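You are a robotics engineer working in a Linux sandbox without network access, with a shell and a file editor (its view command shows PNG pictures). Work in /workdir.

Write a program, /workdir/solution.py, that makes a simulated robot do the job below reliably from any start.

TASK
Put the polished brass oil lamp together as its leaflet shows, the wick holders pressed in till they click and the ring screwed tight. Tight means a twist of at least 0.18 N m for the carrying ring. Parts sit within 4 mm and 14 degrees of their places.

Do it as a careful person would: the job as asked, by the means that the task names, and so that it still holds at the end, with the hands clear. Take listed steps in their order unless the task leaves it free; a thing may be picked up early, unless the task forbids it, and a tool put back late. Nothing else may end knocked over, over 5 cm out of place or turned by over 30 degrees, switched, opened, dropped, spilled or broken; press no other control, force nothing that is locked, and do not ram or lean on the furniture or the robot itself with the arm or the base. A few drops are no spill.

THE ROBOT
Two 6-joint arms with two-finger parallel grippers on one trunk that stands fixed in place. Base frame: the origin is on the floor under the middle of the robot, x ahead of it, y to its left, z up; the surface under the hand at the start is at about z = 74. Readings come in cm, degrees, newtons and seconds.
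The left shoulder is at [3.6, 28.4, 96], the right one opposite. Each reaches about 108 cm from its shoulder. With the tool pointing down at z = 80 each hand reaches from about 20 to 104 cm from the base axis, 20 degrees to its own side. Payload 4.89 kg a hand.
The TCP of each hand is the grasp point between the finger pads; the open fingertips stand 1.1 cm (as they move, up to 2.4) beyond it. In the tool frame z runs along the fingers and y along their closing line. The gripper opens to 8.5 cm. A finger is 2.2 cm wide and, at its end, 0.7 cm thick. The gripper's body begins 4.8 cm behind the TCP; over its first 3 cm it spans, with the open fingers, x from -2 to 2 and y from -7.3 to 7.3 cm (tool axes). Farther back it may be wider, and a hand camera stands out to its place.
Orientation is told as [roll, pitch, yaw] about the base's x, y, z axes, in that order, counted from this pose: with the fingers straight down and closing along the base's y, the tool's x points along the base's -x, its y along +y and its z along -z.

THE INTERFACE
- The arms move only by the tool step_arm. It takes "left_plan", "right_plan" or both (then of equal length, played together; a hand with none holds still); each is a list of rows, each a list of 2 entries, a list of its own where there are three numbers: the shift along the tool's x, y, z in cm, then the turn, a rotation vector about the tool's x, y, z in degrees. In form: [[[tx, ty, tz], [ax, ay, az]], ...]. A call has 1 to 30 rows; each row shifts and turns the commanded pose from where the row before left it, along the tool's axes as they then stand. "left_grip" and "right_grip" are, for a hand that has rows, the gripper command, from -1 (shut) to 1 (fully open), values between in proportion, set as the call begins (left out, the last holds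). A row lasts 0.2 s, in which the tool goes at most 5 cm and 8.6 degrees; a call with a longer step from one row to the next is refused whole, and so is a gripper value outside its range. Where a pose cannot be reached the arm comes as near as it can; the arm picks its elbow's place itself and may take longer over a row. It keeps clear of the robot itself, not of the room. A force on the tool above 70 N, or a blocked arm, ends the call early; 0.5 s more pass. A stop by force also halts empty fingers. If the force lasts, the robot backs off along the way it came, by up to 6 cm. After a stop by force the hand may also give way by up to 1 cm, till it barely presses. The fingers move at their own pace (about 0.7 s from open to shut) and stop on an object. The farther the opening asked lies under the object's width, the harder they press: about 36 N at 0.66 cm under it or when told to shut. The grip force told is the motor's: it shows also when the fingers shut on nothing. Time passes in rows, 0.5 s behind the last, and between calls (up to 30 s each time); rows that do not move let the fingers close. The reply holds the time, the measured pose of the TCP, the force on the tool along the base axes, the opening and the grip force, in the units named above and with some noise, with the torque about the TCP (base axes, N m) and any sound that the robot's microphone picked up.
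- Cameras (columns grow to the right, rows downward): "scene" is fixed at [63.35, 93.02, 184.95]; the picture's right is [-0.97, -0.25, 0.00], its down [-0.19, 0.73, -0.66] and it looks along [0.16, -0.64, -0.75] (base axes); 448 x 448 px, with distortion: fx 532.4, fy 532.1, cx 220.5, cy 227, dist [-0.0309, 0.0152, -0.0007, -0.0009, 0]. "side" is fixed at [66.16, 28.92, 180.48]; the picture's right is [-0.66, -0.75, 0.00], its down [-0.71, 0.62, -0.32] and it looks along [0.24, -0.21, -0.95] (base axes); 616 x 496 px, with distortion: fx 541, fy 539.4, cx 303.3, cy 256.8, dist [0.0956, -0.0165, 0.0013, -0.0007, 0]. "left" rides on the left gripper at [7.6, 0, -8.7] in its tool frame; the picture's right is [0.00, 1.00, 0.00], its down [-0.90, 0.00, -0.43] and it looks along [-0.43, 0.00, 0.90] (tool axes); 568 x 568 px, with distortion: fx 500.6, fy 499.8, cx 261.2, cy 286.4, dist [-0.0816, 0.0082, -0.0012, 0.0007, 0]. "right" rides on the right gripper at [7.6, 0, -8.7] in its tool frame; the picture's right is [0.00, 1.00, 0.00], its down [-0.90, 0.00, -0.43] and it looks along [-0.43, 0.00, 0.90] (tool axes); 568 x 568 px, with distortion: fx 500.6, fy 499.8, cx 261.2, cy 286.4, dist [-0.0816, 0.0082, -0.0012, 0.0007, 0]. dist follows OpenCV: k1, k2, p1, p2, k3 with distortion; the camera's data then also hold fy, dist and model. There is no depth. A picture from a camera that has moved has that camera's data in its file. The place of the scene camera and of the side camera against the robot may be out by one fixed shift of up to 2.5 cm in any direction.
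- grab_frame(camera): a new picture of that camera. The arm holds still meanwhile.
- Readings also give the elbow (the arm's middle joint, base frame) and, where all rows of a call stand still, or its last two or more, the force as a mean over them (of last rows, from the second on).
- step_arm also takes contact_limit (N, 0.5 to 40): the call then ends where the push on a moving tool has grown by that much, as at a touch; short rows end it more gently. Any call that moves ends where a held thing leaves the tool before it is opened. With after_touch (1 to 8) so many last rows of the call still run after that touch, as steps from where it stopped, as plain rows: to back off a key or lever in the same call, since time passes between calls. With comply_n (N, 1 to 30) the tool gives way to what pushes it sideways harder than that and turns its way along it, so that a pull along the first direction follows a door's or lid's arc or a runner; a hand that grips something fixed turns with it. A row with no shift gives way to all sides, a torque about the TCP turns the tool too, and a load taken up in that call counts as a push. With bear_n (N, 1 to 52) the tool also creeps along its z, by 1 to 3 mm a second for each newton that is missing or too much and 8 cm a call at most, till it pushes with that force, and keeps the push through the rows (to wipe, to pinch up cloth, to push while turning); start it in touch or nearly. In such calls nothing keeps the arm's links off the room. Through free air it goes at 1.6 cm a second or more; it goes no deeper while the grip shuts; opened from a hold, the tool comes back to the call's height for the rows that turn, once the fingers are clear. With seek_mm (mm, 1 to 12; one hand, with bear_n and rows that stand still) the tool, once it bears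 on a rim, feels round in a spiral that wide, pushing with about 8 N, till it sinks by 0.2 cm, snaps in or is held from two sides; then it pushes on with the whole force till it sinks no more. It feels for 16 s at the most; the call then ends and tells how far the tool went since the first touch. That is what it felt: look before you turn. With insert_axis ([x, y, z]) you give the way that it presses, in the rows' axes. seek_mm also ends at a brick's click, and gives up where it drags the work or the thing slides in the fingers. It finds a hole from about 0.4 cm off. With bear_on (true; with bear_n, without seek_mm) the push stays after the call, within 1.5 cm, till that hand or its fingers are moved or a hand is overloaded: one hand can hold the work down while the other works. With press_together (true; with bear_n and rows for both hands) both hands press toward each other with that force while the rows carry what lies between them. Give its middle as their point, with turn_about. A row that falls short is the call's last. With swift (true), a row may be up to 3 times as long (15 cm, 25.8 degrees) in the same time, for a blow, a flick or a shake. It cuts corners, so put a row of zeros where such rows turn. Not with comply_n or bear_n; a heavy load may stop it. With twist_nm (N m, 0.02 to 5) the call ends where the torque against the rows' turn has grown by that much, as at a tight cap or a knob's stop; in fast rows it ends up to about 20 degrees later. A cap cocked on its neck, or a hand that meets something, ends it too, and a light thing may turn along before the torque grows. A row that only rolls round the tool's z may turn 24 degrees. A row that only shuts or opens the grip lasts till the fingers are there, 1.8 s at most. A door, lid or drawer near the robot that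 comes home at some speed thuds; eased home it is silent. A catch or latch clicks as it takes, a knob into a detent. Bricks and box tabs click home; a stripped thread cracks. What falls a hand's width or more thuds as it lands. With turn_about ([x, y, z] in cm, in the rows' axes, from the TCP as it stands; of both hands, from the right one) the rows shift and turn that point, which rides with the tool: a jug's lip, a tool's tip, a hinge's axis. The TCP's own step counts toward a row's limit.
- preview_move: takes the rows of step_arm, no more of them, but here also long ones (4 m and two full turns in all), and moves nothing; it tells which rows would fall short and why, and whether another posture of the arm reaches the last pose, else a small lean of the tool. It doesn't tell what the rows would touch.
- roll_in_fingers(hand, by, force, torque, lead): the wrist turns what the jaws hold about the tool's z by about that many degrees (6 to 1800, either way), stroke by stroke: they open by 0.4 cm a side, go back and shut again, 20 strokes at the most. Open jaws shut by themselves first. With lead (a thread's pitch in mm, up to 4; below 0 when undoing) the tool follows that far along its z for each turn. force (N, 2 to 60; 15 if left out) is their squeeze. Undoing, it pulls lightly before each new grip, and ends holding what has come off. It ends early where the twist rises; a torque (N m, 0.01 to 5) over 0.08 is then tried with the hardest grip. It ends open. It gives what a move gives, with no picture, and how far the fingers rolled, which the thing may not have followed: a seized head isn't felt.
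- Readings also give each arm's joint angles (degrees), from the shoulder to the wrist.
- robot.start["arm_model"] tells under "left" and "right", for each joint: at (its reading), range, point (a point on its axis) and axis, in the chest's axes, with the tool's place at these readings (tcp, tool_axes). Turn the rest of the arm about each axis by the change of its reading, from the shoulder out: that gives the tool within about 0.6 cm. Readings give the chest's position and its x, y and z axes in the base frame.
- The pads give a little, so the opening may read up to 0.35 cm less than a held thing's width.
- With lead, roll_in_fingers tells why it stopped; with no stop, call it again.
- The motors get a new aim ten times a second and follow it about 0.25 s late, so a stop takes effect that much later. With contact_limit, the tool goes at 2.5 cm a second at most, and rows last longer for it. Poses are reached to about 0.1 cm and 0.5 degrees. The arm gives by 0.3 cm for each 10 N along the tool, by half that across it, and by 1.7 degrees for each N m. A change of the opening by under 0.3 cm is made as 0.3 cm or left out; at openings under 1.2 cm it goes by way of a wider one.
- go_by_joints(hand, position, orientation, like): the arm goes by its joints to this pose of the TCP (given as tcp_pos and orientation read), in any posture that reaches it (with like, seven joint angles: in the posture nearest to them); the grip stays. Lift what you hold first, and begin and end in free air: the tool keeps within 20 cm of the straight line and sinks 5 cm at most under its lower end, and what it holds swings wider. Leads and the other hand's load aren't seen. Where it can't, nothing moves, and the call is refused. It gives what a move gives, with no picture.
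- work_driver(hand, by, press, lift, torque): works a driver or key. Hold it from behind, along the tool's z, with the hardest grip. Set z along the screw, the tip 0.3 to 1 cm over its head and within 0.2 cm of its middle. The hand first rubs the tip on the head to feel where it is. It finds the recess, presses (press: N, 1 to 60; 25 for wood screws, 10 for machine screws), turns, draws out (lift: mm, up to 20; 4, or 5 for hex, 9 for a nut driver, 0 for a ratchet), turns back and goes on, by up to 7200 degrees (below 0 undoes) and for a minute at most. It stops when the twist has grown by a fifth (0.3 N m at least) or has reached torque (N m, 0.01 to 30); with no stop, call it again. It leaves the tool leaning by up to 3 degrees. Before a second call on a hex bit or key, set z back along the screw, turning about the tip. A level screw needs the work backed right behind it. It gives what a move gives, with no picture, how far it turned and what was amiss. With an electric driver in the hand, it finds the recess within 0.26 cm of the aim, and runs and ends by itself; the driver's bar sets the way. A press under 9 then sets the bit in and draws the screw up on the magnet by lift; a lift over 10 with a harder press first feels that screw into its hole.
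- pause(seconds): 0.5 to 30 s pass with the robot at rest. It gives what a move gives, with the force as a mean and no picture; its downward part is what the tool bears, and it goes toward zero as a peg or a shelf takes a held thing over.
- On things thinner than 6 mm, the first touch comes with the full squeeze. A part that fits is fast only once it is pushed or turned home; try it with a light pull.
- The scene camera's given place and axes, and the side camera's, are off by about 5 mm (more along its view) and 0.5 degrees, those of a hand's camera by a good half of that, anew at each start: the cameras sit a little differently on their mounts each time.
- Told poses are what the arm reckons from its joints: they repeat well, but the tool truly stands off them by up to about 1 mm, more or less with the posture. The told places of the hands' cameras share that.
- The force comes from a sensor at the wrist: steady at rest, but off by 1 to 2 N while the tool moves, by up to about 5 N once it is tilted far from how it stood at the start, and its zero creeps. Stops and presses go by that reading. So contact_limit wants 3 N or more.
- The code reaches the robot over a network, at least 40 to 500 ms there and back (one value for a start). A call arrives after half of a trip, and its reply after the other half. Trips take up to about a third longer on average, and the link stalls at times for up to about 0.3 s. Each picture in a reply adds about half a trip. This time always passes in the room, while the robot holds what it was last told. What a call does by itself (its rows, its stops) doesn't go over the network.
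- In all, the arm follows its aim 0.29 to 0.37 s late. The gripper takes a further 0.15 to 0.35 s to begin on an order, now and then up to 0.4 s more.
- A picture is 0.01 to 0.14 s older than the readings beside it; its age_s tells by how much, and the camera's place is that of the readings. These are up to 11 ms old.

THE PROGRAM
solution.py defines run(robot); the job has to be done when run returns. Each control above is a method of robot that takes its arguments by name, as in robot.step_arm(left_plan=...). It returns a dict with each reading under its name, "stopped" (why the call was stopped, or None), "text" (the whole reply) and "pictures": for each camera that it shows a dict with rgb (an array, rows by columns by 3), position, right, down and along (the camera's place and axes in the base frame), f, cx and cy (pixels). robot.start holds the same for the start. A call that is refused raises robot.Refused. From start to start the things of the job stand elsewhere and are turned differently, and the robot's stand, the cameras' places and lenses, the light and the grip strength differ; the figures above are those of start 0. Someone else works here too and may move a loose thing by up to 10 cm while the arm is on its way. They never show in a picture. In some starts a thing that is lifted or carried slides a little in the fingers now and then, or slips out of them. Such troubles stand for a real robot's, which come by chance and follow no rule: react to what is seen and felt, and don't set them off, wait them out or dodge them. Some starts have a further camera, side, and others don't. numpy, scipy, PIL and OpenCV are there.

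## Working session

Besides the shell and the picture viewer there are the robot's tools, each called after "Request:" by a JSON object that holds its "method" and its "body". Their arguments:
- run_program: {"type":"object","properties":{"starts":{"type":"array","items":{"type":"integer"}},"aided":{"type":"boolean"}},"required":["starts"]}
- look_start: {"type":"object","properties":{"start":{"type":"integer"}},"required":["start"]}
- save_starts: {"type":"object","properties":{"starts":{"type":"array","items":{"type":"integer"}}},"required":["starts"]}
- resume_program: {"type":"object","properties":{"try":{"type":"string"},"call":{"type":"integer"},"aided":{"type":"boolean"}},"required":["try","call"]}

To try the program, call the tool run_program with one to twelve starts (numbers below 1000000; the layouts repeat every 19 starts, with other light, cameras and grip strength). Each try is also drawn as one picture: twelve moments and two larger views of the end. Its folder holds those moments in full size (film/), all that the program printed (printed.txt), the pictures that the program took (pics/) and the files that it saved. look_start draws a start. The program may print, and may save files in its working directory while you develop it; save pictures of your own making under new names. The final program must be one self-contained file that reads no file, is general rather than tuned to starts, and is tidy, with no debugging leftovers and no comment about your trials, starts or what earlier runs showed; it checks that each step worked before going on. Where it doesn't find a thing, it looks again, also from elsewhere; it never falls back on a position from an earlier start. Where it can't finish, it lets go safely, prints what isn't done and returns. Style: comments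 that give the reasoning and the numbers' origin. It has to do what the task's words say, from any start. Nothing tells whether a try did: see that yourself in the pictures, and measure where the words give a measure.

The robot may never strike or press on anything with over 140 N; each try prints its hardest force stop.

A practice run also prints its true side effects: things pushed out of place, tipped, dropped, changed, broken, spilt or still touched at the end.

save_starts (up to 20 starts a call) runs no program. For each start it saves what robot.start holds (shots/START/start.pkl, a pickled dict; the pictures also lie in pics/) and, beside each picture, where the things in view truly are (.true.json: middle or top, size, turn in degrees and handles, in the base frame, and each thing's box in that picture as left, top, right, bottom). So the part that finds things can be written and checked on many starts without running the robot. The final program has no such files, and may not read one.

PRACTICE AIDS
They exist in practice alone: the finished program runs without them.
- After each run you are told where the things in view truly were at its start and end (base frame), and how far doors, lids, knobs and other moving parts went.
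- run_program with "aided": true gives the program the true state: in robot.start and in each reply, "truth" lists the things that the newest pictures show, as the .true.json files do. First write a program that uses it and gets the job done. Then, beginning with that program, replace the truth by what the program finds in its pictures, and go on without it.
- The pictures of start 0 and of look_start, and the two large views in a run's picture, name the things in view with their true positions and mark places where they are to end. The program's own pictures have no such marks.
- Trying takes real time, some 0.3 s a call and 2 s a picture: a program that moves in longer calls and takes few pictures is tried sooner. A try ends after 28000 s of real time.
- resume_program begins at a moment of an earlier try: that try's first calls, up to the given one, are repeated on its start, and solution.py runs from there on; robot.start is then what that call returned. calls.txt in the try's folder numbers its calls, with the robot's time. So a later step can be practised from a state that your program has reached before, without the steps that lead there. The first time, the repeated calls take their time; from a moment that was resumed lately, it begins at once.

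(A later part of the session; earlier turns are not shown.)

Request:
{"method": "run_program", "body": {"starts": [182,183,184,185,186,187,188,189,190,191,192,193], "aided": true}}

```text
start 182: the program ran to its end; ended at 1201 s after 519 calls; force stops 0; side effects: none; picture: runs/037_start182/film.png
truly, at the start (base frame, cm): baluster middle [72.8, 15.0, 76.3], turned 10.0 degrees; drip pan middle [93.2, 22.4, 74.9], turned 54.0 degrees; shade bracket middle [98.1, 45.6, 74.7], turned -166.0 degrees; oil font middle [86.1, -16.6, 75.8], turned 104.0 degrees; font lid middle [73.6, 29.0, 76.1], turned -77.0 degrees; lamp shade middle [90.0, -29.2, 78.6], turned -90.0 degrees; lamp shade middle [90.0, -34.8, 78.6], turned -90.0 degrees; wick holder middle [72.7, -7.6, 74.7], turned 158.0 degrees; wick holder middle [100.1, 0.1, 74.7], turned -60.0 degrees; wick holder middle [66.1, -26.3, 74.7], turned -105.0 degrees; wick holder middle [65.6, -18.7, 74.7], turned 68.0 degrees; carrying ring middle [73.6, 0.0, 74.9], turned -52.0 degrees; lamp foot middle [86.0, 5.0, 83.5], turned -90.0 degrees
truly, at the end (base frame, cm): baluster middle [86.1, 5.0, 78.9], turned 11.0 degrees; drip pan middle [86.0, 4.9, 82.1], turned 43.0 degrees; shade bracket middle [86.0, 4.9, 83.7], turned 90.0 degrees; oil font middle [86.0, 4.9, 86.2], turned 90.0 degrees; font lid middle [86.1, 4.9, 90.1], turned -92.0 degrees; lamp shade middle [86.0, 12.5, 87.4], turned -90.0 degrees; lamp shade middle [86.1, -2.7, 87.4], turned -90.0 degrees; wick holder middle [82.0, 1.0, 88.5], turned -155.0 degrees; wick holder middle [90.1, 8.9, 88.6], turned 118.0 degrees; wick holder middle [82.1, 9.0, 88.6], turned -152.0 degrees; wick holder middle [90.0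, 0.9, 88.6], turned -139.0 degrees; carrying ring middle [86.0, 5.0, 94.9], turned 52.0 degrees
66 wick holder: it is not seen in the fingers
89 baluster: it is not where it was
512 all on, t = 1181.0

start 183: the program ran to its end; ended at 1193 s after 548 calls; force stops 0; side effects: none; picture: runs/037_start183/film.png
truly, at the start (base frame, cm): baluster middle [65.9, 7.8, 76.3], turned -89.0 degrees; drip pan middle [92.5, 27.6, 74.9], turned -126.0 degrees; shade bracket middle [75.3, 33.2, 74.7], turned 96.0 degrees; oil font middle [77.2, -20.5, 75.8], turned -79.0 degrees; font lid middle [69.0, 19.6, 76.1], turned -100.0 degrees; lamp shade middle [85.0, -29.2, 78.6], turned -90.0 degrees; lamp shade middle [85.0, -34.8, 78.6], turned -90.0 degrees; wick holder middle [86.2, -13.8, 74.7], turned 50.0 degrees; wick holder middle [59.0, 1.3, 74.7], turned -43.0 degrees; wick holder middle [77.0, -36.4, 74.7], turned 109.0 degrees; wick holder middle [71.3, 10.2, 74.7], turned 77.0 degrees; carrying ring middle [81.8, -7.2, 74.9], turned 1.0 degrees; lamp foot middle [81.0, 5.0, 83.5], turned -90.0 degrees
truly, at the end (base frame, cm): baluster middle [81.1, 5.1, 78.9], turned -104.0 degrees; drip pan middle [81.0, 5.0, 82.1], turned -141.0 degrees; shade bracket middle [81.0, 5.1, 83.7], turned -91.0 degrees; oil font middle [81.1, 5.0, 86.2], turned -91.0 degrees; font lid middle [81.0, 5.0, 90.1], turned -116.0 degrees; lamp shade middle [81.1, 12.7, 87.4], turned -91.0 degrees; lamp shade middle [80.9, -2.6, 87.4], turned -90.0 degrees; wick holder middle [85.0, 1.0, 88.6], turned -136.0 degrees; wick holder middle [85.1, 9.0, 88.6], turned 110.0 degrees; wick holder middle [77.1, 9.1, 88.6], turned -146.0 degrees; wick holder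 middle [77.0, 1.1, 88.5], turned -175.0 degrees; carrying ring middle [81.1, 5.1, 94.9], turned 55.0 degrees
41 baluster: it is not where it was
303 wick holder: it slid too far in the fingers
493 lamp shade: stopped in row 5 (right hand): the held thing left the tool; the commanded pose is now the measured one
541 all on, t = 1174.5

start 184: the program ran to its end; ended at 1222 s after 504 calls; force stops 0; side effects: none; picture: runs/037_start184/film.png
truly, at the start (base frame, cm): baluster middle [70.4, 58.4, 76.3], turned -118.0 degrees; drip pan middle [80.2, 36.3, 74.9], turned -8.0 degrees; shade bracket middle [101.2, 54.9, 74.7], turned -52.0 degrees; oil font middle [65.8, 13.7, 75.8], turned -23.0 degrees; font lid middle [67.9, 50.0, 76.1], turned 0.0 degrees; lamp shade middle [85.0, -19.2, 78.6], turned -90.0 degrees; lamp shade middle [85.0, -24.8, 78.6], turned -90.0 degrees; wick holder middle [86.1, -5.5, 74.7], turned -159.0 degrees; wick holder middle [72.5, -17.0, 74.7], turned -60.0 degrees; wick holder middle [89.0, -12.7, 74.7], turned -175.0 degrees; wick holder middle [76.0, -1.0, 74.7], turned 133.0 degrees; carrying ring middle [78.9, -7.7, 74.9], turned -64.0 degrees; lamp foot middle [81.0, 15.0, 83.5], turned -90.0 degrees
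truly, at the end (base frame, cm): baluster middle [81.1, 15.0, 78.9], turned -161.0 degrees; drip pan middle [81.0, 15.0, 82.1], turned -21.0 degrees; shade bracket middle [80.9, 15.0, 83.7], turned -89.0 degrees; oil font middle [81.0, 15.0, 86.2], turned 1.0 degrees; font lid middle [81.0, 15.0, 90.1], turned -27.0 degrees; lamp shade middle [81.2, 7.4, 87.4], turned -89.0 degrees; lamp shade middle [80.7, 22.6, 87.4], turned -89.0 degrees; wick holder middle [84.9, 19.1, 88.6], turned 127.0 degrees; wick holder middle [77.1, 11.0, 88.6], turned -134.0 degrees; wick holder middle [76.9, 19.0, 88.5], turned -170.0 degrees; wick holder middle [85.0, 11.1, 88.6], turned -134.0 degrees; carrying ring middle [81.0, 15.0, 94.9], turned -125.0 degrees
359 wick holder: it is not where it was
497 all on, t = 1198.1

start 185: the program ran to its end; ended at 510 s after 260 calls; force stops 0; side effects: none; picture: runs/037_start185/film.png
truly, at the start (base frame, cm): baluster middle [68.1, 36.8, 76.3], turned -157.0 degrees; drip pan middle [95.2, 23.7, 74.9], turned -155.0 degrees; shade bracket middle [110.1, 38.8, 74.7], turned -168.0 degrees; oil font middle [91.0, -16.0, 75.8], turned 150.0 degrees; font lid middle [76.1, 35.5, 76.1], turned 119.0 degrees; lamp shade middle [90.0, -29.2, 78.6], turned -90.0 degrees; lamp shade middle [90.0, -34.8, 78.6], turned -90.0 degrees; wick holder middle [75.2, -2.6, 74.7], turned -77.0 degrees; wick holder middle [96.0, -28.1, 74.7], turned -140.0 degrees; wick holder middle [79.2, -19.5, 74.7], turned 176.0 degrees; wick holder middle [108.9, -35.3, 74.7], turned -146.0 degrees; carrying ring middle [71.3, 5.8, 74.9], turned 52.0 degrees; lamp foot middle [86.0, 5.0, 83.5], turned -90.0 degrees
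truly, at the end (base frame, cm): baluster middle [86.0, 5.0, 78.9], turned 174.0 degrees; drip pan middle [85.9, 5.0, 82.1], turned -165.0 degrees; shade bracket middle [85.9, 5.0, 83.7], turned 90.0 degrees; oil font middle [91.5, -18.3, 75.8], turned -164.0 degrees; font lid middle [76.1, 35.5, 76.1], turned 119.0 degrees; lamp shade middle [90.0, -29.2, 78.6], turned -90.0 degrees; lamp shade middle [90.0, -34.8, 78.6], turned -90.0 degrees; wick holder middle [75.2, -2.6, 74.7], turned -77.0 degrees; wick holder middle [96.0, -28.1, 74.7], turned -140.0 degrees; wick holder middle [82.0, -10.0, 74.7], turned -109.0 degrees; wick holder middle [108.9, -35.3, 74.7], turned -146.0 degrees; carrying ring middle [71.3, 5.8, 74.9], turned 52.0 degrees
69 drip pan: it is not where it was
110 shade bracket: stopped in row 3 (left hand): the held thing left the tool; the commanded pose is now the measured one
153 oil font: stopped in row 5 (right hand): the held thing left the tool; the commanded pose is now the measured one
258 Stopped: the oil font is nowhere to be seen. Not done: oil font, font lid, carrying ring, wick holder, wick holder, wick holder, wick holder, lamp shade, lamp shade.

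start 186: the program ran to its end; ended at 1354 s after 541 calls; force stops 0; side effects: none; picture: runs/037_start186/film.png
truly, at the start (base frame, cm): baluster middle [63.1, 36.7, 76.3], turned 129.0 degrees; drip pan middle [83.9, 36.0, 74.9], turned 165.0 degrees; shade bracket middle [70.7, 39.3, 74.7], turned -78.0 degrees; oil font middle [64.3, 11.5, 75.8], turned 18.0 degrees; font lid middle [78.2, 63.1, 76.1], turned -42.0 degrees; lamp shade middle [85.0, -14.2, 78.6], turned -90.0 degrees; lamp shade middle [85.0, -19.8, 78.6], turned -90.0 degrees; wick holder middle [70.0, 26.4, 74.7], turned 155.0 degrees; wick holder middle [84.6, 7.4, 74.7], turned 147.0 degrees; wick holder middle [78.7, -16.5, 74.7], turned -80.0 degrees; wick holder middle [95.1, -5.2, 74.7], turned 18.0 degrees; carrying ring middle [60.3, -8.2, 74.9], turned 28.0 degrees; lamp foot middle [81.0, 20.0, 83.5], turned -90.0 degrees
truly, at the end (base frame, cm): baluster middle [81.1, 20.0, 78.9], turned 112.0 degrees; drip pan middle [81.0, 19.9, 82.1], turned 164.0 degrees; shade bracket middle [81.0, 19.9, 83.7], turned -90.0 degrees; oil font middle [81.0, 19.9, 86.2], turned 0.0 degrees; font lid middle [81.0, 20.0, 90.1], turned -74.0 degrees; lamp shade middle [81.0, 27.5, 87.4], turned -90.0 degrees; lamp shade middle [81.0, 12.3, 87.4], turned -90.0 degrees; wick holder middle [85.0, 15.9, 88.6], turned -145.0 degrees; wick holder middle [85.0, 23.9, 88.6], turned 144.0 degrees; wick holder middle [77.0, 16.0, 88.5], turned -127.0 degrees; wick holder middle [77.0, 24.0, 88.5], turned -25.0 degrees; carrying ring middle [81.0, 20.0, 94.9], turned 66.0 degrees
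379 wick holder: it is not where it was
534 all on, t = 1334.1

start 187: the program ran to its end; ended at 973 s after 474 calls; force stops 0; side effects: none; picture: runs/037_start187/film.png
truly, at the start (base frame, cm): baluster middle [95.5, 35.8, 76.3], turned -87.0 degrees; drip pan middle [82.4, 30.2, 74.9], turned 12.0 degrees; shade bracket middle [64.4, 36.7, 74.7], turned 76.0 degrees; oil font middle [92.6, -11.0, 75.8], turned -1.0 degrees; font lid middle [72.4, 43.6, 76.1], turned -64.0 degrees; lamp shade middle [85.0, -24.2, 78.6], turned -90.0 degrees; lamp shade middle [85.0, -29.8, 78.6], turned -90.0 degrees; wick holder middle [84.1, -7.4, 74.7], turned 28.0 degrees; wick holder middle [60.2, -21.1, 74.7], turned 86.0 degrees; wick holder middle [74.3, -26.0, 74.7], turned 175.0 degrees; wick holder middle [72.7, 0.0, 74.7], turned 172.0 degrees; carrying ring middle [64.1, 17.4, 74.9], turned 113.0 degrees; lamp foot middle [81.0, 10.0, 83.5], turned -90.0 degrees
truly, at the end (base frame, cm): baluster middle [81.1, 10.0, 78.9], turned -102.0 degrees; drip pan middle [81.0, 10.1, 82.1], turned -2.0 degrees; shade bracket middle [81.1, 10.1, 83.7], turned 90.0 degrees; oil font middle [81.1, 10.1, 86.2], turned 0.0 degrees; font lid middle [81.1, 10.0, 90.1], turned -94.0 degrees; lamp shade middle [81.0, 2.5, 87.4], turned -90.0 degrees; lamp shade middle [81.1, 17.6, 87.4], turned -91.0 degrees; wick holder middle [77.1, 14.1, 88.6], turned 179.0 degrees; wick holder middle [85.1, 14.0, 88.6], turned 134.0 degrees; wick holder middle [77.1, 6.1, 88.5], turned 167.0 degrees; wick holder middle [85.1, 6.0, 88.6], turned -120.0 degrees; carrying ring middle [81.1, 10.1, 94.9], turned 52.0 degrees
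467 all on, t = 955.1

start 188: the program ran to its end; ended at 1255 s after 486 calls; force stops 0; side effects: none; picture: runs/037_start188/film.png
truly, at the start (base frame, cm): baluster middle [64.2, 20.0, 76.3], turned 56.0 degrees; drip pan middle [84.5, 44.2, 74.9], turned 88.0 degrees; shade bracket middle [72.7, 39.6, 74.7], turned -102.0 degrees; oil font middle [77.2, -10.0, 75.8], turned -141.0 degrees; font lid middle [66.8, 9.8, 76.1], turned -173.0 degrees; lamp shade middle [85.0, -29.2, 78.6], turned -90.0 degrees; lamp shade middle [85.0, -34.8, 78.6], turned -90.0 degrees; wick holder middle [74.2, 16.3, 74.7], turned 132.0 degrees; wick holder middle [84.0, -40.6, 74.7], turned 0.0 degrees; wick holder middle [62.9, -1.2, 74.7], turned -78.0 degrees; wick holder middle [61.3, -22.1, 74.7], turned -127.0 degrees; carrying ring middle [72.6, -22.4, 74.9], turned -33.0 degrees; lamp foot middle [81.0, 5.0, 83.5], turned -90.0 degrees
truly, at the end (base frame, cm): baluster middle [81.1, 4.9, 78.9], turned 41.0 degrees; drip pan middle [81.0, 5.0, 82.1], turned 71.0 degrees; shade bracket middle [81.0, 4.9, 83.7], turned -91.0 degrees; oil font middle [81.1, 4.9, 86.2], turned 179.0 degrees; font lid middle [81.1, 4.9, 90.1], turned -171.0 degrees; lamp shade middle [81.1, 12.5, 87.4], turned -91.0 degrees; lamp shade middle [80.9, -2.6, 87.4], turned -91.0 degrees; wick holder middle [77.2, 9.0, 88.6], turned -151.0 degrees; wick holder middle [77.0, 1.0, 88.5], turned -156.0 degrees; wick holder middle [85.2, 8.8, 88.6], turned 134.0 degrees; wick holder middle [85.0, 0.9, 88.6], turned -136.0 degrees; carrying ring middle [81.1, 5.0, 94.9], turned 51.0 degrees
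479 all on, t = 1232.1

start 189: the program ran to its end; ended at 1082 s after 520 calls; force stops 0; side effects: none; picture: runs/037_start189/film.png
truly, at the start (base frame, cm): baluster middle [77.2, 21.7, 76.3], turned 152.0 degrees; drip pan middle [90.5, 23.8, 74.9], turned -56.0 degrees; shade bracket middle [83.8, 45.9, 74.7], turned -67.0 degrees; oil font middle [95.2, -14.8, 75.8], turned 67.0 degrees; font lid middle [69.0, 30.8, 76.1], turned -67.0 degrees; lamp shade middle [90.0, -29.2, 78.6], turned -90.0 degrees; lamp shade middle [90.0, -34.8, 78.6], turned -90.0 degrees; wick holder middle [76.1, -0.2, 74.7], turned 38.0 degrees; wick holder middle [68.6, 8.8, 74.7], turned -64.0 degrees; wick holder middle [64.9, -17.7, 74.7], turned 104.0 degrees; wick holder middle [84.1, -31.7, 74.7], turned 156.0 degrees; carrying ring middle [82.2, -23.9, 74.9], turned -77.0 degrees
truly, at the end (base frame, cm): baluster middle [86.0, 5.0, 78.9], turned 137.0 degrees; drip pan middle [85.9, 5.0, 82.1], turned -72.0 degrees; shade bracket middle [85.9, 5.0, 83.7], turned 89.0 degrees; oil font middle [85.9, 5.0, 86.2], turned 90.0 degrees; font lid middle [85.9, 5.0, 90.1], turned -82.0 degrees; lamp shade middle [86.0, 12.6, 87.4], turned -91.0 degrees; lamp shade middle [85.9, -2.5, 87.4], turned -90.0 degrees; wick holder middle [81.9, 1.0, 88.5], turned 8.0 degrees; wick holder middle [90.0, 9.0, 88.6], turned 129.0 degrees; wick holder middle [89.9, 1.0, 88.6], turned -135.0 degrees; wick holder middle [82.0, 9.0, 88.6], turned -152.0 degrees; carrying ring middle [86.0, 5.0, 94.9], turned 50.0 degrees
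424 wick holder: it slipped out of the fingers
513 all on, t = 1063.8

start 190: the program ran to its end; ended at 1191 s after 509 calls; force stops 0; side effects: none; picture: runs/037_start190/film.png
truly, at the start (base frame, cm): baluster middle [75.8, 8.1, 76.3], turned -89.0 degrees; drip pan middle [87.3, 26.9, 74.9], turned 92.0 degrees; shade bracket middle [88.2, 45.3, 74.7], turned 58.0 degrees; oil font middle [92.2, -17.6, 75.8], turned -51.0 degrees; font lid middle [77.5, 40.3, 76.1], turned 122.0 degrees; lamp shade middle [90.0, -29.2, 78.6], turned -90.0 degrees; lamp shade middle [90.0, -34.8, 78.6], turned -90.0 degrees; wick holder middle [75.6, 19.3, 74.7], turned 57.0 degrees; wick holder middle [79.1, -34.2, 74.7], turned 119.0 degrees; wick holder middle [74.7, 1.5, 74.7], turned -101.0 degrees; wick holder middle [87.9, -6.0, 74.7], turned 154.0 degrees; carrying ring middle [78.0, -24.2, 74.9], turned 113.0 degrees; lamp foot middle [86.0, 5.0, 83.5], turned -90.0 degrees
truly, at the end (base frame, cm): baluster middle [86.0, 5.0, 78.9], turned -90.0 degrees; drip pan middle [85.9, 5.0, 82.1], turned 76.0 degrees; shade bracket middle [85.9, 5.0, 83.7], turned -91.0 degrees; oil font middle [86.0, 5.1, 86.2], turned -91.0 degrees; font lid middle [86.0, 5.1, 90.1], turned 92.0 degrees; lamp shade middle [86.1, 12.6, 87.4], turned -91.0 degrees; lamp shade middle [85.8, -2.7, 87.4], turned -90.0 degrees; wick holder middle [90.0, 9.0, 88.6], turned 134.0 degrees; wick holder middle [89.9, 1.0, 88.6], turned -121.0 degrees; wick holder middle [82.0, 9.2, 88.5], turned 158.0 degrees; wick holder middle [81.9, 1.2, 88.6], turned -157.0 degrees; carrying ring middle [86.0, 5.1, 94.9], turned 51.0 degrees
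105 shade bracket: it is not where it was
502 all on, t = 1171.6

start 191: the program ran to its end; ended at 1009 s after 463 calls; force stops 0; side effects: none; picture: runs/037_start191/film.png
truly, at the start (base frame, cm): baluster middle [73.5, 24.7, 76.3], turned -8.0 degrees; drip pan middle [89.0, 21.5, 74.9], turned 1.0 degrees; shade bracket middle [85.4, 36.3, 74.7], turned -161.0 degrees; oil font middle [65.3, -0.3, 75.8], turned 92.0 degrees; font lid middle [65.0, 23.9, 76.1], turned -167.0 degrees; lamp shade middle [85.0, -29.2, 78.6], turned -90.0 degrees; lamp shade middle [85.0, -34.8, 78.6], turned -90.0 degrees; wick holder middle [80.1, -5.0, 74.7], turned 43.0 degrees; wick holder middle [62.0, -22.2, 74.7], turned 87.0 degrees; wick holder middle [73.7, -7.0, 74.7], turned -65.0 degrees; wick holder middle [92.2, -19.5, 74.7], turned 153.0 degrees; carrying ring middle [82.5, -11.8, 74.9], turned -108.0 degrees; lamp foot middle [81.0, 5.0, 83.5], turned -90.0 degrees
truly, at the end (base frame, cm): baluster middle [80.8, 5.0, 78.9], turned -23.0 degrees; drip pan middle [80.9, 5.1, 82.1], turned -15.0 degrees; shade bracket middle [80.9, 5.1, 83.7], turned 89.0 degrees; oil font middle [80.9, 5.1, 86.2], turned 90.0 degrees; font lid middle [80.9, 5.1, 90.1], turned 176.0 degrees; lamp shade middle [80.9, 12.7, 87.4], turned -91.0 degrees; lamp shade middle [80.8, -2.5, 87.4], turned -90.0 degrees; wick holder middle [76.8, 1.1, 88.5], turned -175.0 degrees; wick holder middle [84.8, 1.0, 88.6], turned -136.0 degrees; wick holder middle [84.9, 9.0, 88.6], turned 137.0 degrees; wick holder middle [76.9, 9.1, 88.5], turned -150.0 degrees; carrying ring middle [80.9, 5.0, 94.9], turned -131.0 degrees
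456 all on, t = 990.1

start 192: the program ran to its end; ended at 997 s after 488 calls; force stops 0; side effects: none; picture: runs/037_start192/film.png
truly, at the start (base frame, cm): baluster middle [63.4, 15.0, 76.3], turned -5.0 degrees; drip pan middle [77.7, 32.7, 74.9], turned 90.0 degrees; shade bracket middle [81.9, 49.3, 74.7], turned -25.0 degrees; oil font middle [87.2, -0.5, 75.8], turned -91.0 degrees; font lid middle [67.8, 47.5, 76.1], turned -121.0 degrees; lamp shade middle [85.0, -19.2, 78.6], turned -90.0 degrees; lamp shade middle [85.0, -24.8, 78.6], turned -90.0 degrees; wick holder middle [95.9, 10.4, 74.7], turned 146.0 degrees; wick holder middle [68.9, 11.1, 74.7], turned 70.0 degrees; wick holder middle [67.9, 20.9, 74.7], turned 6.0 degrees; wick holder middle [82.4, -12.7, 74.7], turned 90.0 degrees; carrying ring middle [74.1, 0.1, 74.9], turned -68.0 degrees; lamp foot middle [81.0, 15.0, 83.5], turned -90.0 degrees
truly, at the end (base frame, cm): baluster middle [81.1, 14.9, 78.9], turned -4.0 degrees; drip pan middle [81.0, 14.9, 82.1], turned 74.0 degrees; shade bracket middle [81.0, 14.9, 83.7], turned -90.0 degrees; oil font middle [81.0, 14.9, 86.2], turned -90.0 degrees; font lid middle [81.0, 14.9, 90.1], turned -153.0 degrees; lamp shade middle [81.0, 7.3, 87.4], turned -91.0 degrees; lamp shade middle [80.9, 22.6, 87.4], turned -90.0 degrees; wick holder middle [85.0, 18.9, 88.6], turned 127.0 degrees; wick holder middle [77.0, 10.9, 88.5], turned -111.0 degrees; wick holder middle [77.0, 18.9, 88.5], turned 137.0 degrees; wick holder middle [85.0, 10.9, 88.6], turned -135.0 degrees; carrying ring middle [81.1, 15.0, 94.9], turned 50.0 degrees
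481 all on, t = 981.9

start 193: the program ran to its end; ended at 1021 s after 471 calls; force stops 0; side effects: none; picture: runs/037_start193/film.png
truly, at the start (base frame, cm): baluster middle [74.9, 33.6, 76.3], turned 36.0 degrees; drip pan middle [92.0, 32.1, 74.9], turned -119.0 degrees; shade bracket middle [62.2, 42.2, 74.7], turned -103.0 degrees; oil font middle [90.4, -13.7, 75.8], turned 15.0 degrees; font lid middle [68.8, 11.0, 76.1], turned 116.0 degrees; lamp shade middle [85.0, -24.2, 78.6], turned -90.0 degrees; lamp shade middle [85.0, -29.8, 78.6], turned -90.0 degrees; wick holder middle [81.0, -15.3, 74.7], turned -15.0 degrees; wick holder middle [75.0, -7.4, 74.7], turned 98.0 degrees; wick holder middle [64.5, -25.0, 74.7], turned 88.0 degrees; wick holder middle [71.6, -4.4, 74.7], turned 91.0 degrees; carrying ring middle [61.0, 21.1, 74.9], turned 68.0 degrees; lamp foot middle [81.0, 10.0, 83.5], turned -90.0 degrees
truly, at the end (base frame, cm): baluster middle [81.1, 10.0, 78.9], turned 21.0 degrees; drip pan middle [81.1, 10.0, 82.1], turned -136.0 degrees; shade bracket middle [81.1, 10.0, 83.7], turned -90.0 degrees; oil font middle [81.1, 10.0, 86.2], turned 0.0 degrees; font lid middle [81.1, 10.1, 90.1], turned 115.0 degrees; lamp shade middle [81.1, 2.4, 87.4], turned -90.0 degrees; lamp shade middle [81.2, 17.6, 87.4], turned -90.0 degrees; wick holder middle [85.1, 6.0, 88.6], turned -138.0 degrees; wick holder middle [77.1, 14.1, 88.5], turned 179.0 degrees; wick holder middle [77.1, 6.1, 88.5], turned -151.0 degrees; wick holder middle [85.1, 14.0, 88.6], turned 127.0 degrees; carrying ring middle [81.1, 10.1, 94.9], turned 51.0 degrees
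464 all on, t = 1002.4
```

```bash
cd /workdir; ls runs | tail -20; wc -l dev/m*.py; grep -n "UNKNOWN\|OFF\|nowhere\|slip" runs/037_start185/log.txt | head -50
```

```text
036_start174
036_start175
036_start176
036_start177
036_start178
036_start179
036_start180
036_start181
037_start182
037_start183
037_start184
037_start185
037_start186
037_start187
037_start188
037_start189
037_start190
037_start191
037_start192
037_start193
    86 dev/m0_head.py
    89 dev/m1_mesh.py
   111 dev/m2_parts.py
   332 dev/m3_vision.py
   176 dev/m4_robot.py
   230 dev/m5_find.py
   203 dev/m6_arms.py
   212 dev/m7_plan.py
   351 dev/m8_bench.py
   514 dev/m9_job.py
    11 dev/mkcar.py
    26 dev/mklay.py
    17 dev/mont.py
  2358 total
80:69 picture left OFF drip pan [-0.75 -5.53  0.02] tilt +0 true [95.9, 29.3, 74.9] t0 y-152.0
85:72 picture left UNKNOWN drip pan [96.0, 30.4, 74.9] t0 y-152.0
150:119 picture left UNKNOWN shade bracket [91.2, 38.9, 74.7] t0 y-170.0
210:162 picture right UNKNOWN oil font [84.5, -22.1, 75.8] t180 y-173.0 OFF wick holder [3.46 1.22 0.05] tilt +0 true [75.7, -20.7, 74.7] t90 y-145.0
215:164 picture right OFF wick holder [-0.53 18.18  0.05] tilt +0 true [75.7, -20.7, 74.7] t90 y-145.0
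268:201 picture right UNKNOWN oil font [91.5, -18.3, 75.8] t180 y-164.0
366:    raise Lost(f'the {kind.name} is nowhere to be seen')
367:<run_path>.Lost: the oil font is nowhere to be seen
369:# Stopped: the oil font is nowhere to be seen. Not done: oil font, font lid, carrying ring, wick holder, wick holder, wick holder, wick holder, lamp shade, lamp shade.
```

```bash
cd /workdir; sed -n 180,370p runs/037_start185/log.txt | cut -c1-220; ls runs/037_start185
```

```text
#   lowered [0.06 0.07 0.04] [ 0.3 -0.1  0.7]
140 266.3 L 1 {'grip': 0.08} [85.96, 6.02, 85.83] h-90 l28 F [-0.18, -1.83, -0.77] [0.17, -0.08, 0.03] 4.68  
141 268.2 L 6  [85.95, 6.02, 97.35] h-89 l28 F [-0.1, -1.9, -1.3] [0.16, -0.07, 0.0] 4.68  
142 picture left
#   seated shade bracket [ 0.02  0.   -0.02] 0.94 48
#   == state shade bracket at call 142
#   CARRY oil font right grip 0 h-30 l28 > h0 l28 1.4 [ 90.99 -16.01  75.83] [85.95  5.19 84.35]
143 270.1 R 1 {'grip': 0.88} [77.18, -9.97, 101.72] h60 l49 F [-2.14, -0.94, -0.67] [0.11, -0.21, -0.1] 8.03  
144 273.6 R 14  [90.4, -15.65, 82.46] h-30 l28 F [-0.9, -2.4, 2.0] [0.35, 0.02, 0.17] 8.03  
145 picture right
#   seen oil font [0.01 0.02 0.  ] [  0.89 880.  ]
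146 276.3 R 4 {'contact_limit': 6} [90.4, -15.61, 78.19] h-31 l28 F [-0.8, -2.2, 2.0] [0.33, 0.02, 0.15] 8.03  
147 277.8 R 4 {'contact_limit': 5} [90.41, -15.67, 77.41] h-30 l28 F [-0.9, -2.1, 1.5] [0.3, -0.03, 0.15] 8.03  
#   down None [ 0.   -0.03 -0.01]
148 279.9 R 1 {'grip': -1.0} [90.41, -15.67, 77.42] h-30 l28 F [-1.13, -1.94, 1.58] [0.28, -0.06, 0.14] 5.8  
149 280.8 R 1  [90.41, -15.67, 77.42] h-30 l28 F [-1.32, -1.94, 1.54] [0.25, 0.0, 0.13] 5.8  
150 282.5 R 5  [90.43, -15.73, 82.36] h-30 l28 F [-1.0, -2.2, -1.4] [0.32, -0.03, 0.13] 5.8  
151 picture right HELD oil font [-0.09  0.03  0.07] tilt +0
#   held 5.8 [-0.01  0.06  0.07] [ 0.13  0.05 -0.07] (0.8617511520737328, 868)
152 288.2 L 22  [48.28, 52.2, 106.06] h-0 l0 F [0.3, -0.1, 0.3] [0.01, 0.04, 0.01] 4.68  
153 289.7 R 12  [90.35, -15.74, 92.62] h-30 l28 F [-1.1, -2.4, 1.2] [0.33, -0.06, 0.16] 1.73 stopped in row 5 (right hand): the held thing left the tool; the commanded pose is now the measured one 
# oil font: stopped in row 5 (right hand): the held thing left the tool; the commanded pose is now the measured one
154 290.6 R 1 {'grip': -1.0} [90.35, -15.75, 92.61] h-30 l28 F [-1.08, -2.23, 1.04] [0.28, -0.08, 0.14] 0.0  
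155 291.4 R 1  [90.35, -15.75, 92.6] h-30 l28 F [-1.1, -2.21, 1.0] [0.3, -0.08, 0.15] 0.0  
156 292.5 R 1 {'grip': -1.0} [90.35, -15.75, 92.6] h-30 l28 F [-1.15, -2.21, 1.02] [0.3, -0.07, 0.15] 0.0  
157 293.4 R 1  [90.35, -15.75, 92.6] h-30 l28 F [-1.13, -2.26, 1.01] [0.28, -0.06, 0.14] 0.0  
158 294.9 R 1 {'grip': -0.65} [90.35, -15.75, 92.6] h-30 l28 F [-1.1, -2.24, 0.99] [0.29, -0.07, 0.15] 1.48  
159 295.9 R 2  [90.37, -15.76, 95.58] h-30 l28 F [-0.5, -2.5, 0.7] [0.32, -0.02, 0.13] 1.48  
160 297.9 R 1 {'grip': 1.0} [90.36, -15.76, 95.62] h-30 l28 F [-0.52, -2.53, 0.79] [0.33, -0.05, 0.15] 8.53  
161 299.8 R 6  [80.99, -16.0, 99.25] h0 l2 F [-0.1, -1.2, 0.0] [0.16, -0.01, 0.01] 8.53  
162 picture right UNKNOWN oil font [84.5, -22.1, 75.8] t180 y-173.0 OFF wick holder [3.46 1.22 0.05] tilt +0 true [75.7, -20.7, 74.7] t90 y-145.0
#   forgot wick holder [ 79.16 -19.48  74.75] 0.04 46
#   seated oil font [-0. -0.  0.] 0.0 17
#   detected wick holder [ 75.53 -20.71  74.75] [1.]
163 302.9 R 10  [87.52, -25.41, 99.17] h70 l2 F [-0.3, -0.5, 0.0] [0.03, -0.03, 0.01] 8.53  
164 picture right OFF wick holder [-0.53 18.18  0.05] tilt +0 true [75.7, -20.7, 74.7] t90 y-145.0
#   seated oil font [-0. -0.  0.] 0.0 0
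#   detected wick holder [ 75.54 -20.71  74.75] [1.   0.86]
165 308.4 R 16  [83.9, -9.01, 99.2] h-45 l3 F [0.1, -0.7, 0.5] [0.09, 0.01, 0.0] 8.53  
166 picture right
#   seated oil font [-0. -0.  0.] 0.03 169
167 311.9 R 5  [74.69, -6.79, 93.67] h-30 l24 F [-0.5, -2.5, 1.5] [0.37, 0.02, 0.13] 8.53  
168 picture right
#   seated oil font [-0. -0.  0.] 0.0 71
169 316.0 R 9  [74.8, -25.37, 93.61] h30 l24 F [-1.6, -1.8, 0.3] [0.19, -0.18, 0.05] 8.53  
170 picture right
#   seated oil font [-0. -0.  0.] 0.0 0
171 320.3 R 10  [86.92, -16.25, 99.2] h-35 l2 F [0.3, -0.9, 0.0] [0.11, 0.03, 0.01] 8.53  
172 picture right
#   seated oil font [-0. -0.  0.] 0.0 0
173 324.5 R 10  [86.95, -27.73, 99.19] h35 l2 F [-0.5, -0.8, 0.5] [0.08, -0.05, 0.01] 8.53  
174 picture right
#   seated oil font [-0. -0.  0.] 0.0 0
175 328.7 R 10  [80.39, 2.64, 96.52] h-10 l14 F [-0.8, -2.1, 0.5] [0.27, -0.09, 0.06] 8.53  
176 picture right
#   seated oil font [-0. -0.  0.] 0.06 351
#   anyhow oil font [ 84.42 -22.07  75.64] 179.72918842121376
#   CARRY wick holder right grip 3 h-15 l-0 > h10 l-0 4.8 [ 75.54 -20.71  74.75] [ 83.34 -10.78  74.75]
177 338.9 R 1 {'grip': -0.27} [80.39, 2.62, 96.55] h-10 l14 F [-0.62, -1.96, 0.68] [0.28, -0.07, 0.07] 3.17  
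178 341.4 R 9  [76.37, -21.0, 81.86] h-14 l0 F [-0.1, -0.9, 0.4] [0.11, 0.0, 0.01] 3.17  
179 picture right
#   seen wick holder [0.14 0.05 0.  ] [ 0.87 75.  ]
180 343.9 R 4 {'contact_limit': 6} [76.5, -20.94, 77.55] h-15 l0 F [0.4, -0.8, 0.6] [0.08, 0.06, 0.02] 3.17  
181 345.4 R 4 {'contact_limit': 5} [76.49, -20.93, 76.88] h-16 l-0 F [0.2, -1.1, 0.8] [0.13, 0.03, 0.02] 3.17  
#   down None [-0.02  0.03  0.04]
182 346.9 R 1 {'grip': -1.0} [76.51, -20.93, 76.88] h-16 l-0 F [0.52, -0.8, 0.47] [0.13, -0.04, 0.0] 1.8  
183 347.8 R 1  [76.51, -20.93, 76.88] h-16 l-0 F [0.97, -0.65, 0.42] [0.13, -0.02, 0.01] 1.8  
184 349.5 R 5  [76.52, -20.93, 81.84] h-16 l-0 F [0.0, -0.9, -0.8] [0.1, 0.0, -0.01] 1.8  
185 picture right HELD wick holder [-0.12  0.07  0.02] tilt -0
#   held 1.8 [-0.04  0.03 -0.06] [ 0.33  0.24 -0.28] (0.43333333333333335, 90)
186 352.4 R 4  [82.86, -9.93, 80.5] h9 l-0 F [0.4, -0.7, 0.2] [0.07, 0.04, 0.01] 1.8  
187 355.4 R 7 {'contact_limit': 6} [82.79, -9.87, 77.43] h9 l-1 F [0.4, -1.0, 0.2] [0.11, 0.05, 0.01] 1.76  
188 picture right HELD wick holder [-0.02  0.01  0.03] tilt +0
#   lined [-0.03  0.02 -0.02] [-0.07  0.38 -0.17] [array([ 0.2, -0.8, -0.4,  0.2, -0.2,  0. ])] [array([ 0.52, 90.  ])]
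189 358.7 R 11 {'contact_limit': 6} [82.86, -9.87, 76.87] h9 l-1 F [0.2, -0.4, 0.5] [0.03, -0.01, 0.02] 1.76 stopped in row 11 (right hand): TOUCH 
#   lowered [ 0.08 -0.01  0.05] [-0.2  0.6  0.3]
190 360.0 R 1 {'grip': -0.27} [82.86, -9.87, 76.87] h9 l-1 F [0.09, -0.61, 0.5] [0.08, -0.01, 0.01] 3.13  
191 361.1 R 2  [82.83, -9.88, 79.84] h9 l-1 F [0.2, -0.9, -0.1] [0.12, 0.03, -0.01] 3.13  
#   RAKE right [ 84.42 -22.07  75.64] [ 78.39 -25.55  76.59] [ 87.91 -20.05  76.59] [ 0.  0. -1.]
192 365.6 R 1 {'grip': -1.0} [82.84, -9.88, 79.84] h9 l-1 F [0.43, -0.7, -0.21] [0.11, 0.07, -0.01] 0.0  
193 366.5 R 1  [82.84, -9.88, 79.83] h9 l-1 F [0.44, -0.71, -0.2] [0.12, 0.1, -0.02] 0.0  
194 372.6 R 27  [78.27, -25.54, 81.69] h-150 l-0 F [-0.3, -0.5, 0.0] [0.05, -0.06, 0.01] 0.0  
195 378.8 R 28 {'contact_limit': 4} [78.27, -25.5, 76.44] h-150 l0 F [-0.1, -0.7, 1.4] [0.08, -0.01, 0.01] 0.0 stopped in row 28 (right hand): TOUCH 
196 385.5 R 30 {'contact_limit': 8} [86.03, -21.03, 76.42] h-150 l0 F [-2.0, -1.7, 2.9] [0.04, -0.04, -0.01] 0.0  
197 387.6 R 7 {'contact_limit': 8} [87.86, -19.95, 76.46] h-150 l0 F [-0.9, -1.1, 0.3] [0.13, -0.06, 0.0] 0.0  
198 389.1 R 4  [87.9, -19.93, 81.39] h-150 l0 F [0.0, -0.7, -0.1] [0.08, 0.0, -0.02] 0.0  
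199 391.0 R 1 {'grip': 1.0} [87.9, -19.92, 81.38] h-150 l0 F [0.1, -0.92, -0.01] [0.11, 0.02, -0.02] 8.5  
200 395.9 R 21  [83.96, -16.47, 99.24] h0 l2 F [0.4, -1.1, -0.3] [0.12, 0.06, -0.01] 8.5  
201 picture right UNKNOWN oil font [91.5, -18.3, 75.8] t180 y-164.0
#   seated oil font [-0. -0.  0.] 0.0 0
202 399.2 R 10  [90.56, -25.81, 99.11] h70 l2 F [-0.2, -0.8, 0.3] [0.07, -0.01, 0.01] 8.5  
203 picture right
#   seated oil font [-0. -0.  0.] 0.0 0
204 404.4 R 16  [86.9, -9.51, 99.19] h-45 l2 F [0.2, -1.1, 0.0] [0.15, 0.01, -0.01] 8.5  
205 picture right
#   seated oil font [-0. -0.  0.] 0.0 92
206 409.0 R 5  [77.76, -7.07, 93.71] h-30 l24 F [-0.5, -2.7, 1.0] [0.37, -0.01, 0.13] 8.5  
207 picture right
#   seated oil font [-0. -0.  0.] 0.11 54
208 413.0 R 9  [77.86, -25.81, 93.62] h30 l24 F [-1.3, -1.5, 0.2] [0.16, -0.14, 0.03] 8.5  
209 picture right
#   seated oil font [-0. -0.  0.] 0.0 0
210 417.2 R 10  [86.82, -16.31, 99.22] h-35 l2 F [-0.1, -1.0, 0.0] [0.11, -0.02, -0.01] 8.5  
211 picture right
#   seated oil font [-0. -0.  0.] 0.0 0
212 421.9 R 10  [86.91, -27.62, 99.17] h35 l3 F [0.2, -0.9, -0.1] [0.1, 0.05, 0.01] 8.5  
213 picture right
#   seated oil font [-0. -0.  0.] 0.0 0
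214 426.1 R 10  [80.35, 2.51, 96.43] h-10 l14 F [-0.7, -1.9, 0.4] [0.23, -0.09, 0.05] 8.5  
215 picture right
#   seated oil font [-0. -0.  0.] 0.05 351
216 429.9 R 7  [86.9, -5.63, 99.24] h35 l3 F [0.3, -0.9, 0.0] [0.09, 0.05, 0.01] 8.5  
217 picture right
#   seated oil font [-0. -0.  0.] 0.02 231
218 434.7 R 12  [61.84, -16.39, 99.21] h-35 l2 F [-0.3, -1.3, 0.1] [0.17, -0.03, 0.01] 8.5  
219 picture right
#   seated oil font [-0. -0.  0.] 0.0 0
220 438.7 R 10  [61.93, -27.72, 99.23] h35 l2 F [0.0, -0.6, 0.1] [0.06, 0.0, 0.0] 8.5  
221 picture right
#   seated oil font [-0. -0.  0.] 0.0 0
222 442.9 R 10  [86.83, -38.37, 99.36] h-35 l3 F [-0.3, -0.7, -0.2] [0.06, -0.05, 0.0] 8.5  
223 picture right
#   seated oil font [-0. -0.  0.] 0.0 0
224 446.6 R 10  [86.98, -49.71, 99.2] h35 l2 F [-0.3, -0.6, 0.1] [0.05, -0.03, 0.0] 8.5  
225 picture right
#   seated oil font [-0. -0.  0.] 0.0 0
226 452.3 R 20  [62.0, 5.76, 99.07] h-35 l3 F [0.2, -1.4, 0.0] [0.2, 0.04, 0.01] 8.5  
227 picture right
#   seated oil font [-0. -0.  0.] 0.04 82
228 456.5 R 10  [61.87, -5.69, 99.09] h35 l2 F [0.0, -1.0, 0.5] [0.11, 0.01, 0.01] 8.5  
229 picture right
#   seated oil font [ 0.   -0.    0.12] 0.38 16
230 459.9 R 11  [61.93, -38.36, 99.2] h-35 l2 F [0.1, -0.8, 0.5] [0.1, 0.03, 0.0] 8.5  
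231 picture right
#   seated oil font [-0. -0.  0.] 0.0 0
232 462.9 R 10  [61.92, -49.64, 99.18] h35 l2 F [0.2, -1.0, 0.1] [0.12, 0.04, 0.0] 8.5  
233 picture right
#   seated oil font [-0. -0.  0.] 0.0 0
234 464.6 L 1 {'grip': 1.0} [48.32, 52.18, 106.06] h-1 l-0 F [-0.36, -0.05, 0.62] [-0.02, -0.05, -0.02] 8.53  
235 469.6 L 17  [86.87, 27.77, 99.28] h-35 l2 F [-0.1, -0.4, 0.4] [0.06, 0.0, -0.03] 8.53  
236 picture left
#   seated oil font [-0. -0.  0.] 0.0 0
237 472.6 L 10  [86.93, 16.28, 99.24] h35 l2 F [0.7, -0.2, 0.6] [0.03, 0.13, -0.03] 8.53  
238 picture left
#   seated oil font [-0. -0.  0.] 0.03 203
239 476.1 L 11  [61.89, 27.76, 99.08] h-35 l3 F [-0.1, -0.6, 0.3] [0.09, 0.02, -0.02] 8.53  
240 picture left
#   seated oil font [-0. -0.  0.] 0.0 0
241 479.2 L 10  [61.99, 16.36, 99.21] h35 l2 F [-0.4, 0.3, 0.6] [-0.05, -0.03, -0.02] 8.53  
242 picture left
#   seated oil font [-0. -0.  0.] 0.0 0
243 483.8 L 13  [86.91, 49.53, 99.2] h-35 l2 F [-0.2, -0.6, 0.7] [0.08, -0.04, 0.0] 8.53  
244 picture left
#   seated oil font [-0. -0.  0.] 0.0 0
245 486.7 L 10  [86.92, 38.29, 99.19] h35 l2 F [-0.1, 0.2, 0.4] [-0.07, 0.01, 0.0] 8.53  
246 picture left
#   seated oil font [-0. -0.  0.] 0.0 0
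247 489.6 L 10  [61.9, 49.67, 99.19] h-35 l3 F [0.1, 0.0, 0.9] [0.01, 0.03, -0.02] 8.53  
248 picture left
#   seated oil font [-0. -0.  0.] 0.0 0
249 492.8 L 10  [61.87, 38.36, 99.18] h35 l2 F [-0.2, 0.0, 0.9] [-0.03, -0.02, -0.02] 8.53  
250 picture left
#   seated oil font [-0. -0.  0.] 0.0 0
251 497.0 L 15  [86.92, 71.65, 99.04] h-35 l2 F [-0.3, -0.3, 0.6] [0.02, -0.03, 0.0] 8.53  
252 picture left
#   seated oil font [-0. -0.  0.] 0.0 0
253 500.0 L 10  [86.91, 60.32, 99.23] h35 l2 F [-0.4, -0.3, 0.4] [0.03, -0.03, -0.02] 8.53  
254 picture left
#   seated oil font [-0. -0.  0.] 0.0 0
255 503.1 L 10  [61.91, 71.56, 99.04] h-35 l3 F [-0.2, -0.1, 0.1] [0.0, -0.03, -0.02] 8.53  
256 picture left
#   seated oil font [-0. -0.  0.] 0.0 0
257 506.1 L 10  [61.92, 60.39, 99.09] h35 l3 F [-0.2, 0.2, 1.1] [-0.03, -0.02, -0.02] 8.53  
258 picture left
#   seated oil font [-0. -0.  0.] 0.0 0
#    Traceback (most recent call last):
  File "solution.py", line 2290, in run
    job.mount(steps[0])
    ~~~~~~~~~^^^^^^^^^^
  File "solution.py", line 2379, in mount
    super().mount(kind); DBG.save(kind.name)
    ~~~~~~~~~~~~~^^^^^^
  File "solution.py", line 1861, in mount
    if self.advance(kind, failed):
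       ~~~~~~~~~~~~^^^^^^^^^^^^^^
  File "solution.py", line 1875, in advance
    raise Lost(f'the {kind.name} is nowhere to be seen')
<run_path>.Lost: the oil font is nowhere to be seen

# Stopped: the oil font is nowhere to be seen. Not done: oil font, font lid, carrying ring, wick holder, wick holder, wick holder, wick holder, lamp shade, lamp shade.
259 508.4 L 6  [47.99, 51.97, 106.05] h-0 l-0 F [-0.2, 0.4, 0.9] [-0.06, -0.04, -0.01] 8.53  
calls.txt
film
film.png
log.txt
looks.pkl
pics
printed.txt
solution.py
state_100.pkl
state_142.pkl
state_38.pkl
state_64.pkl
```

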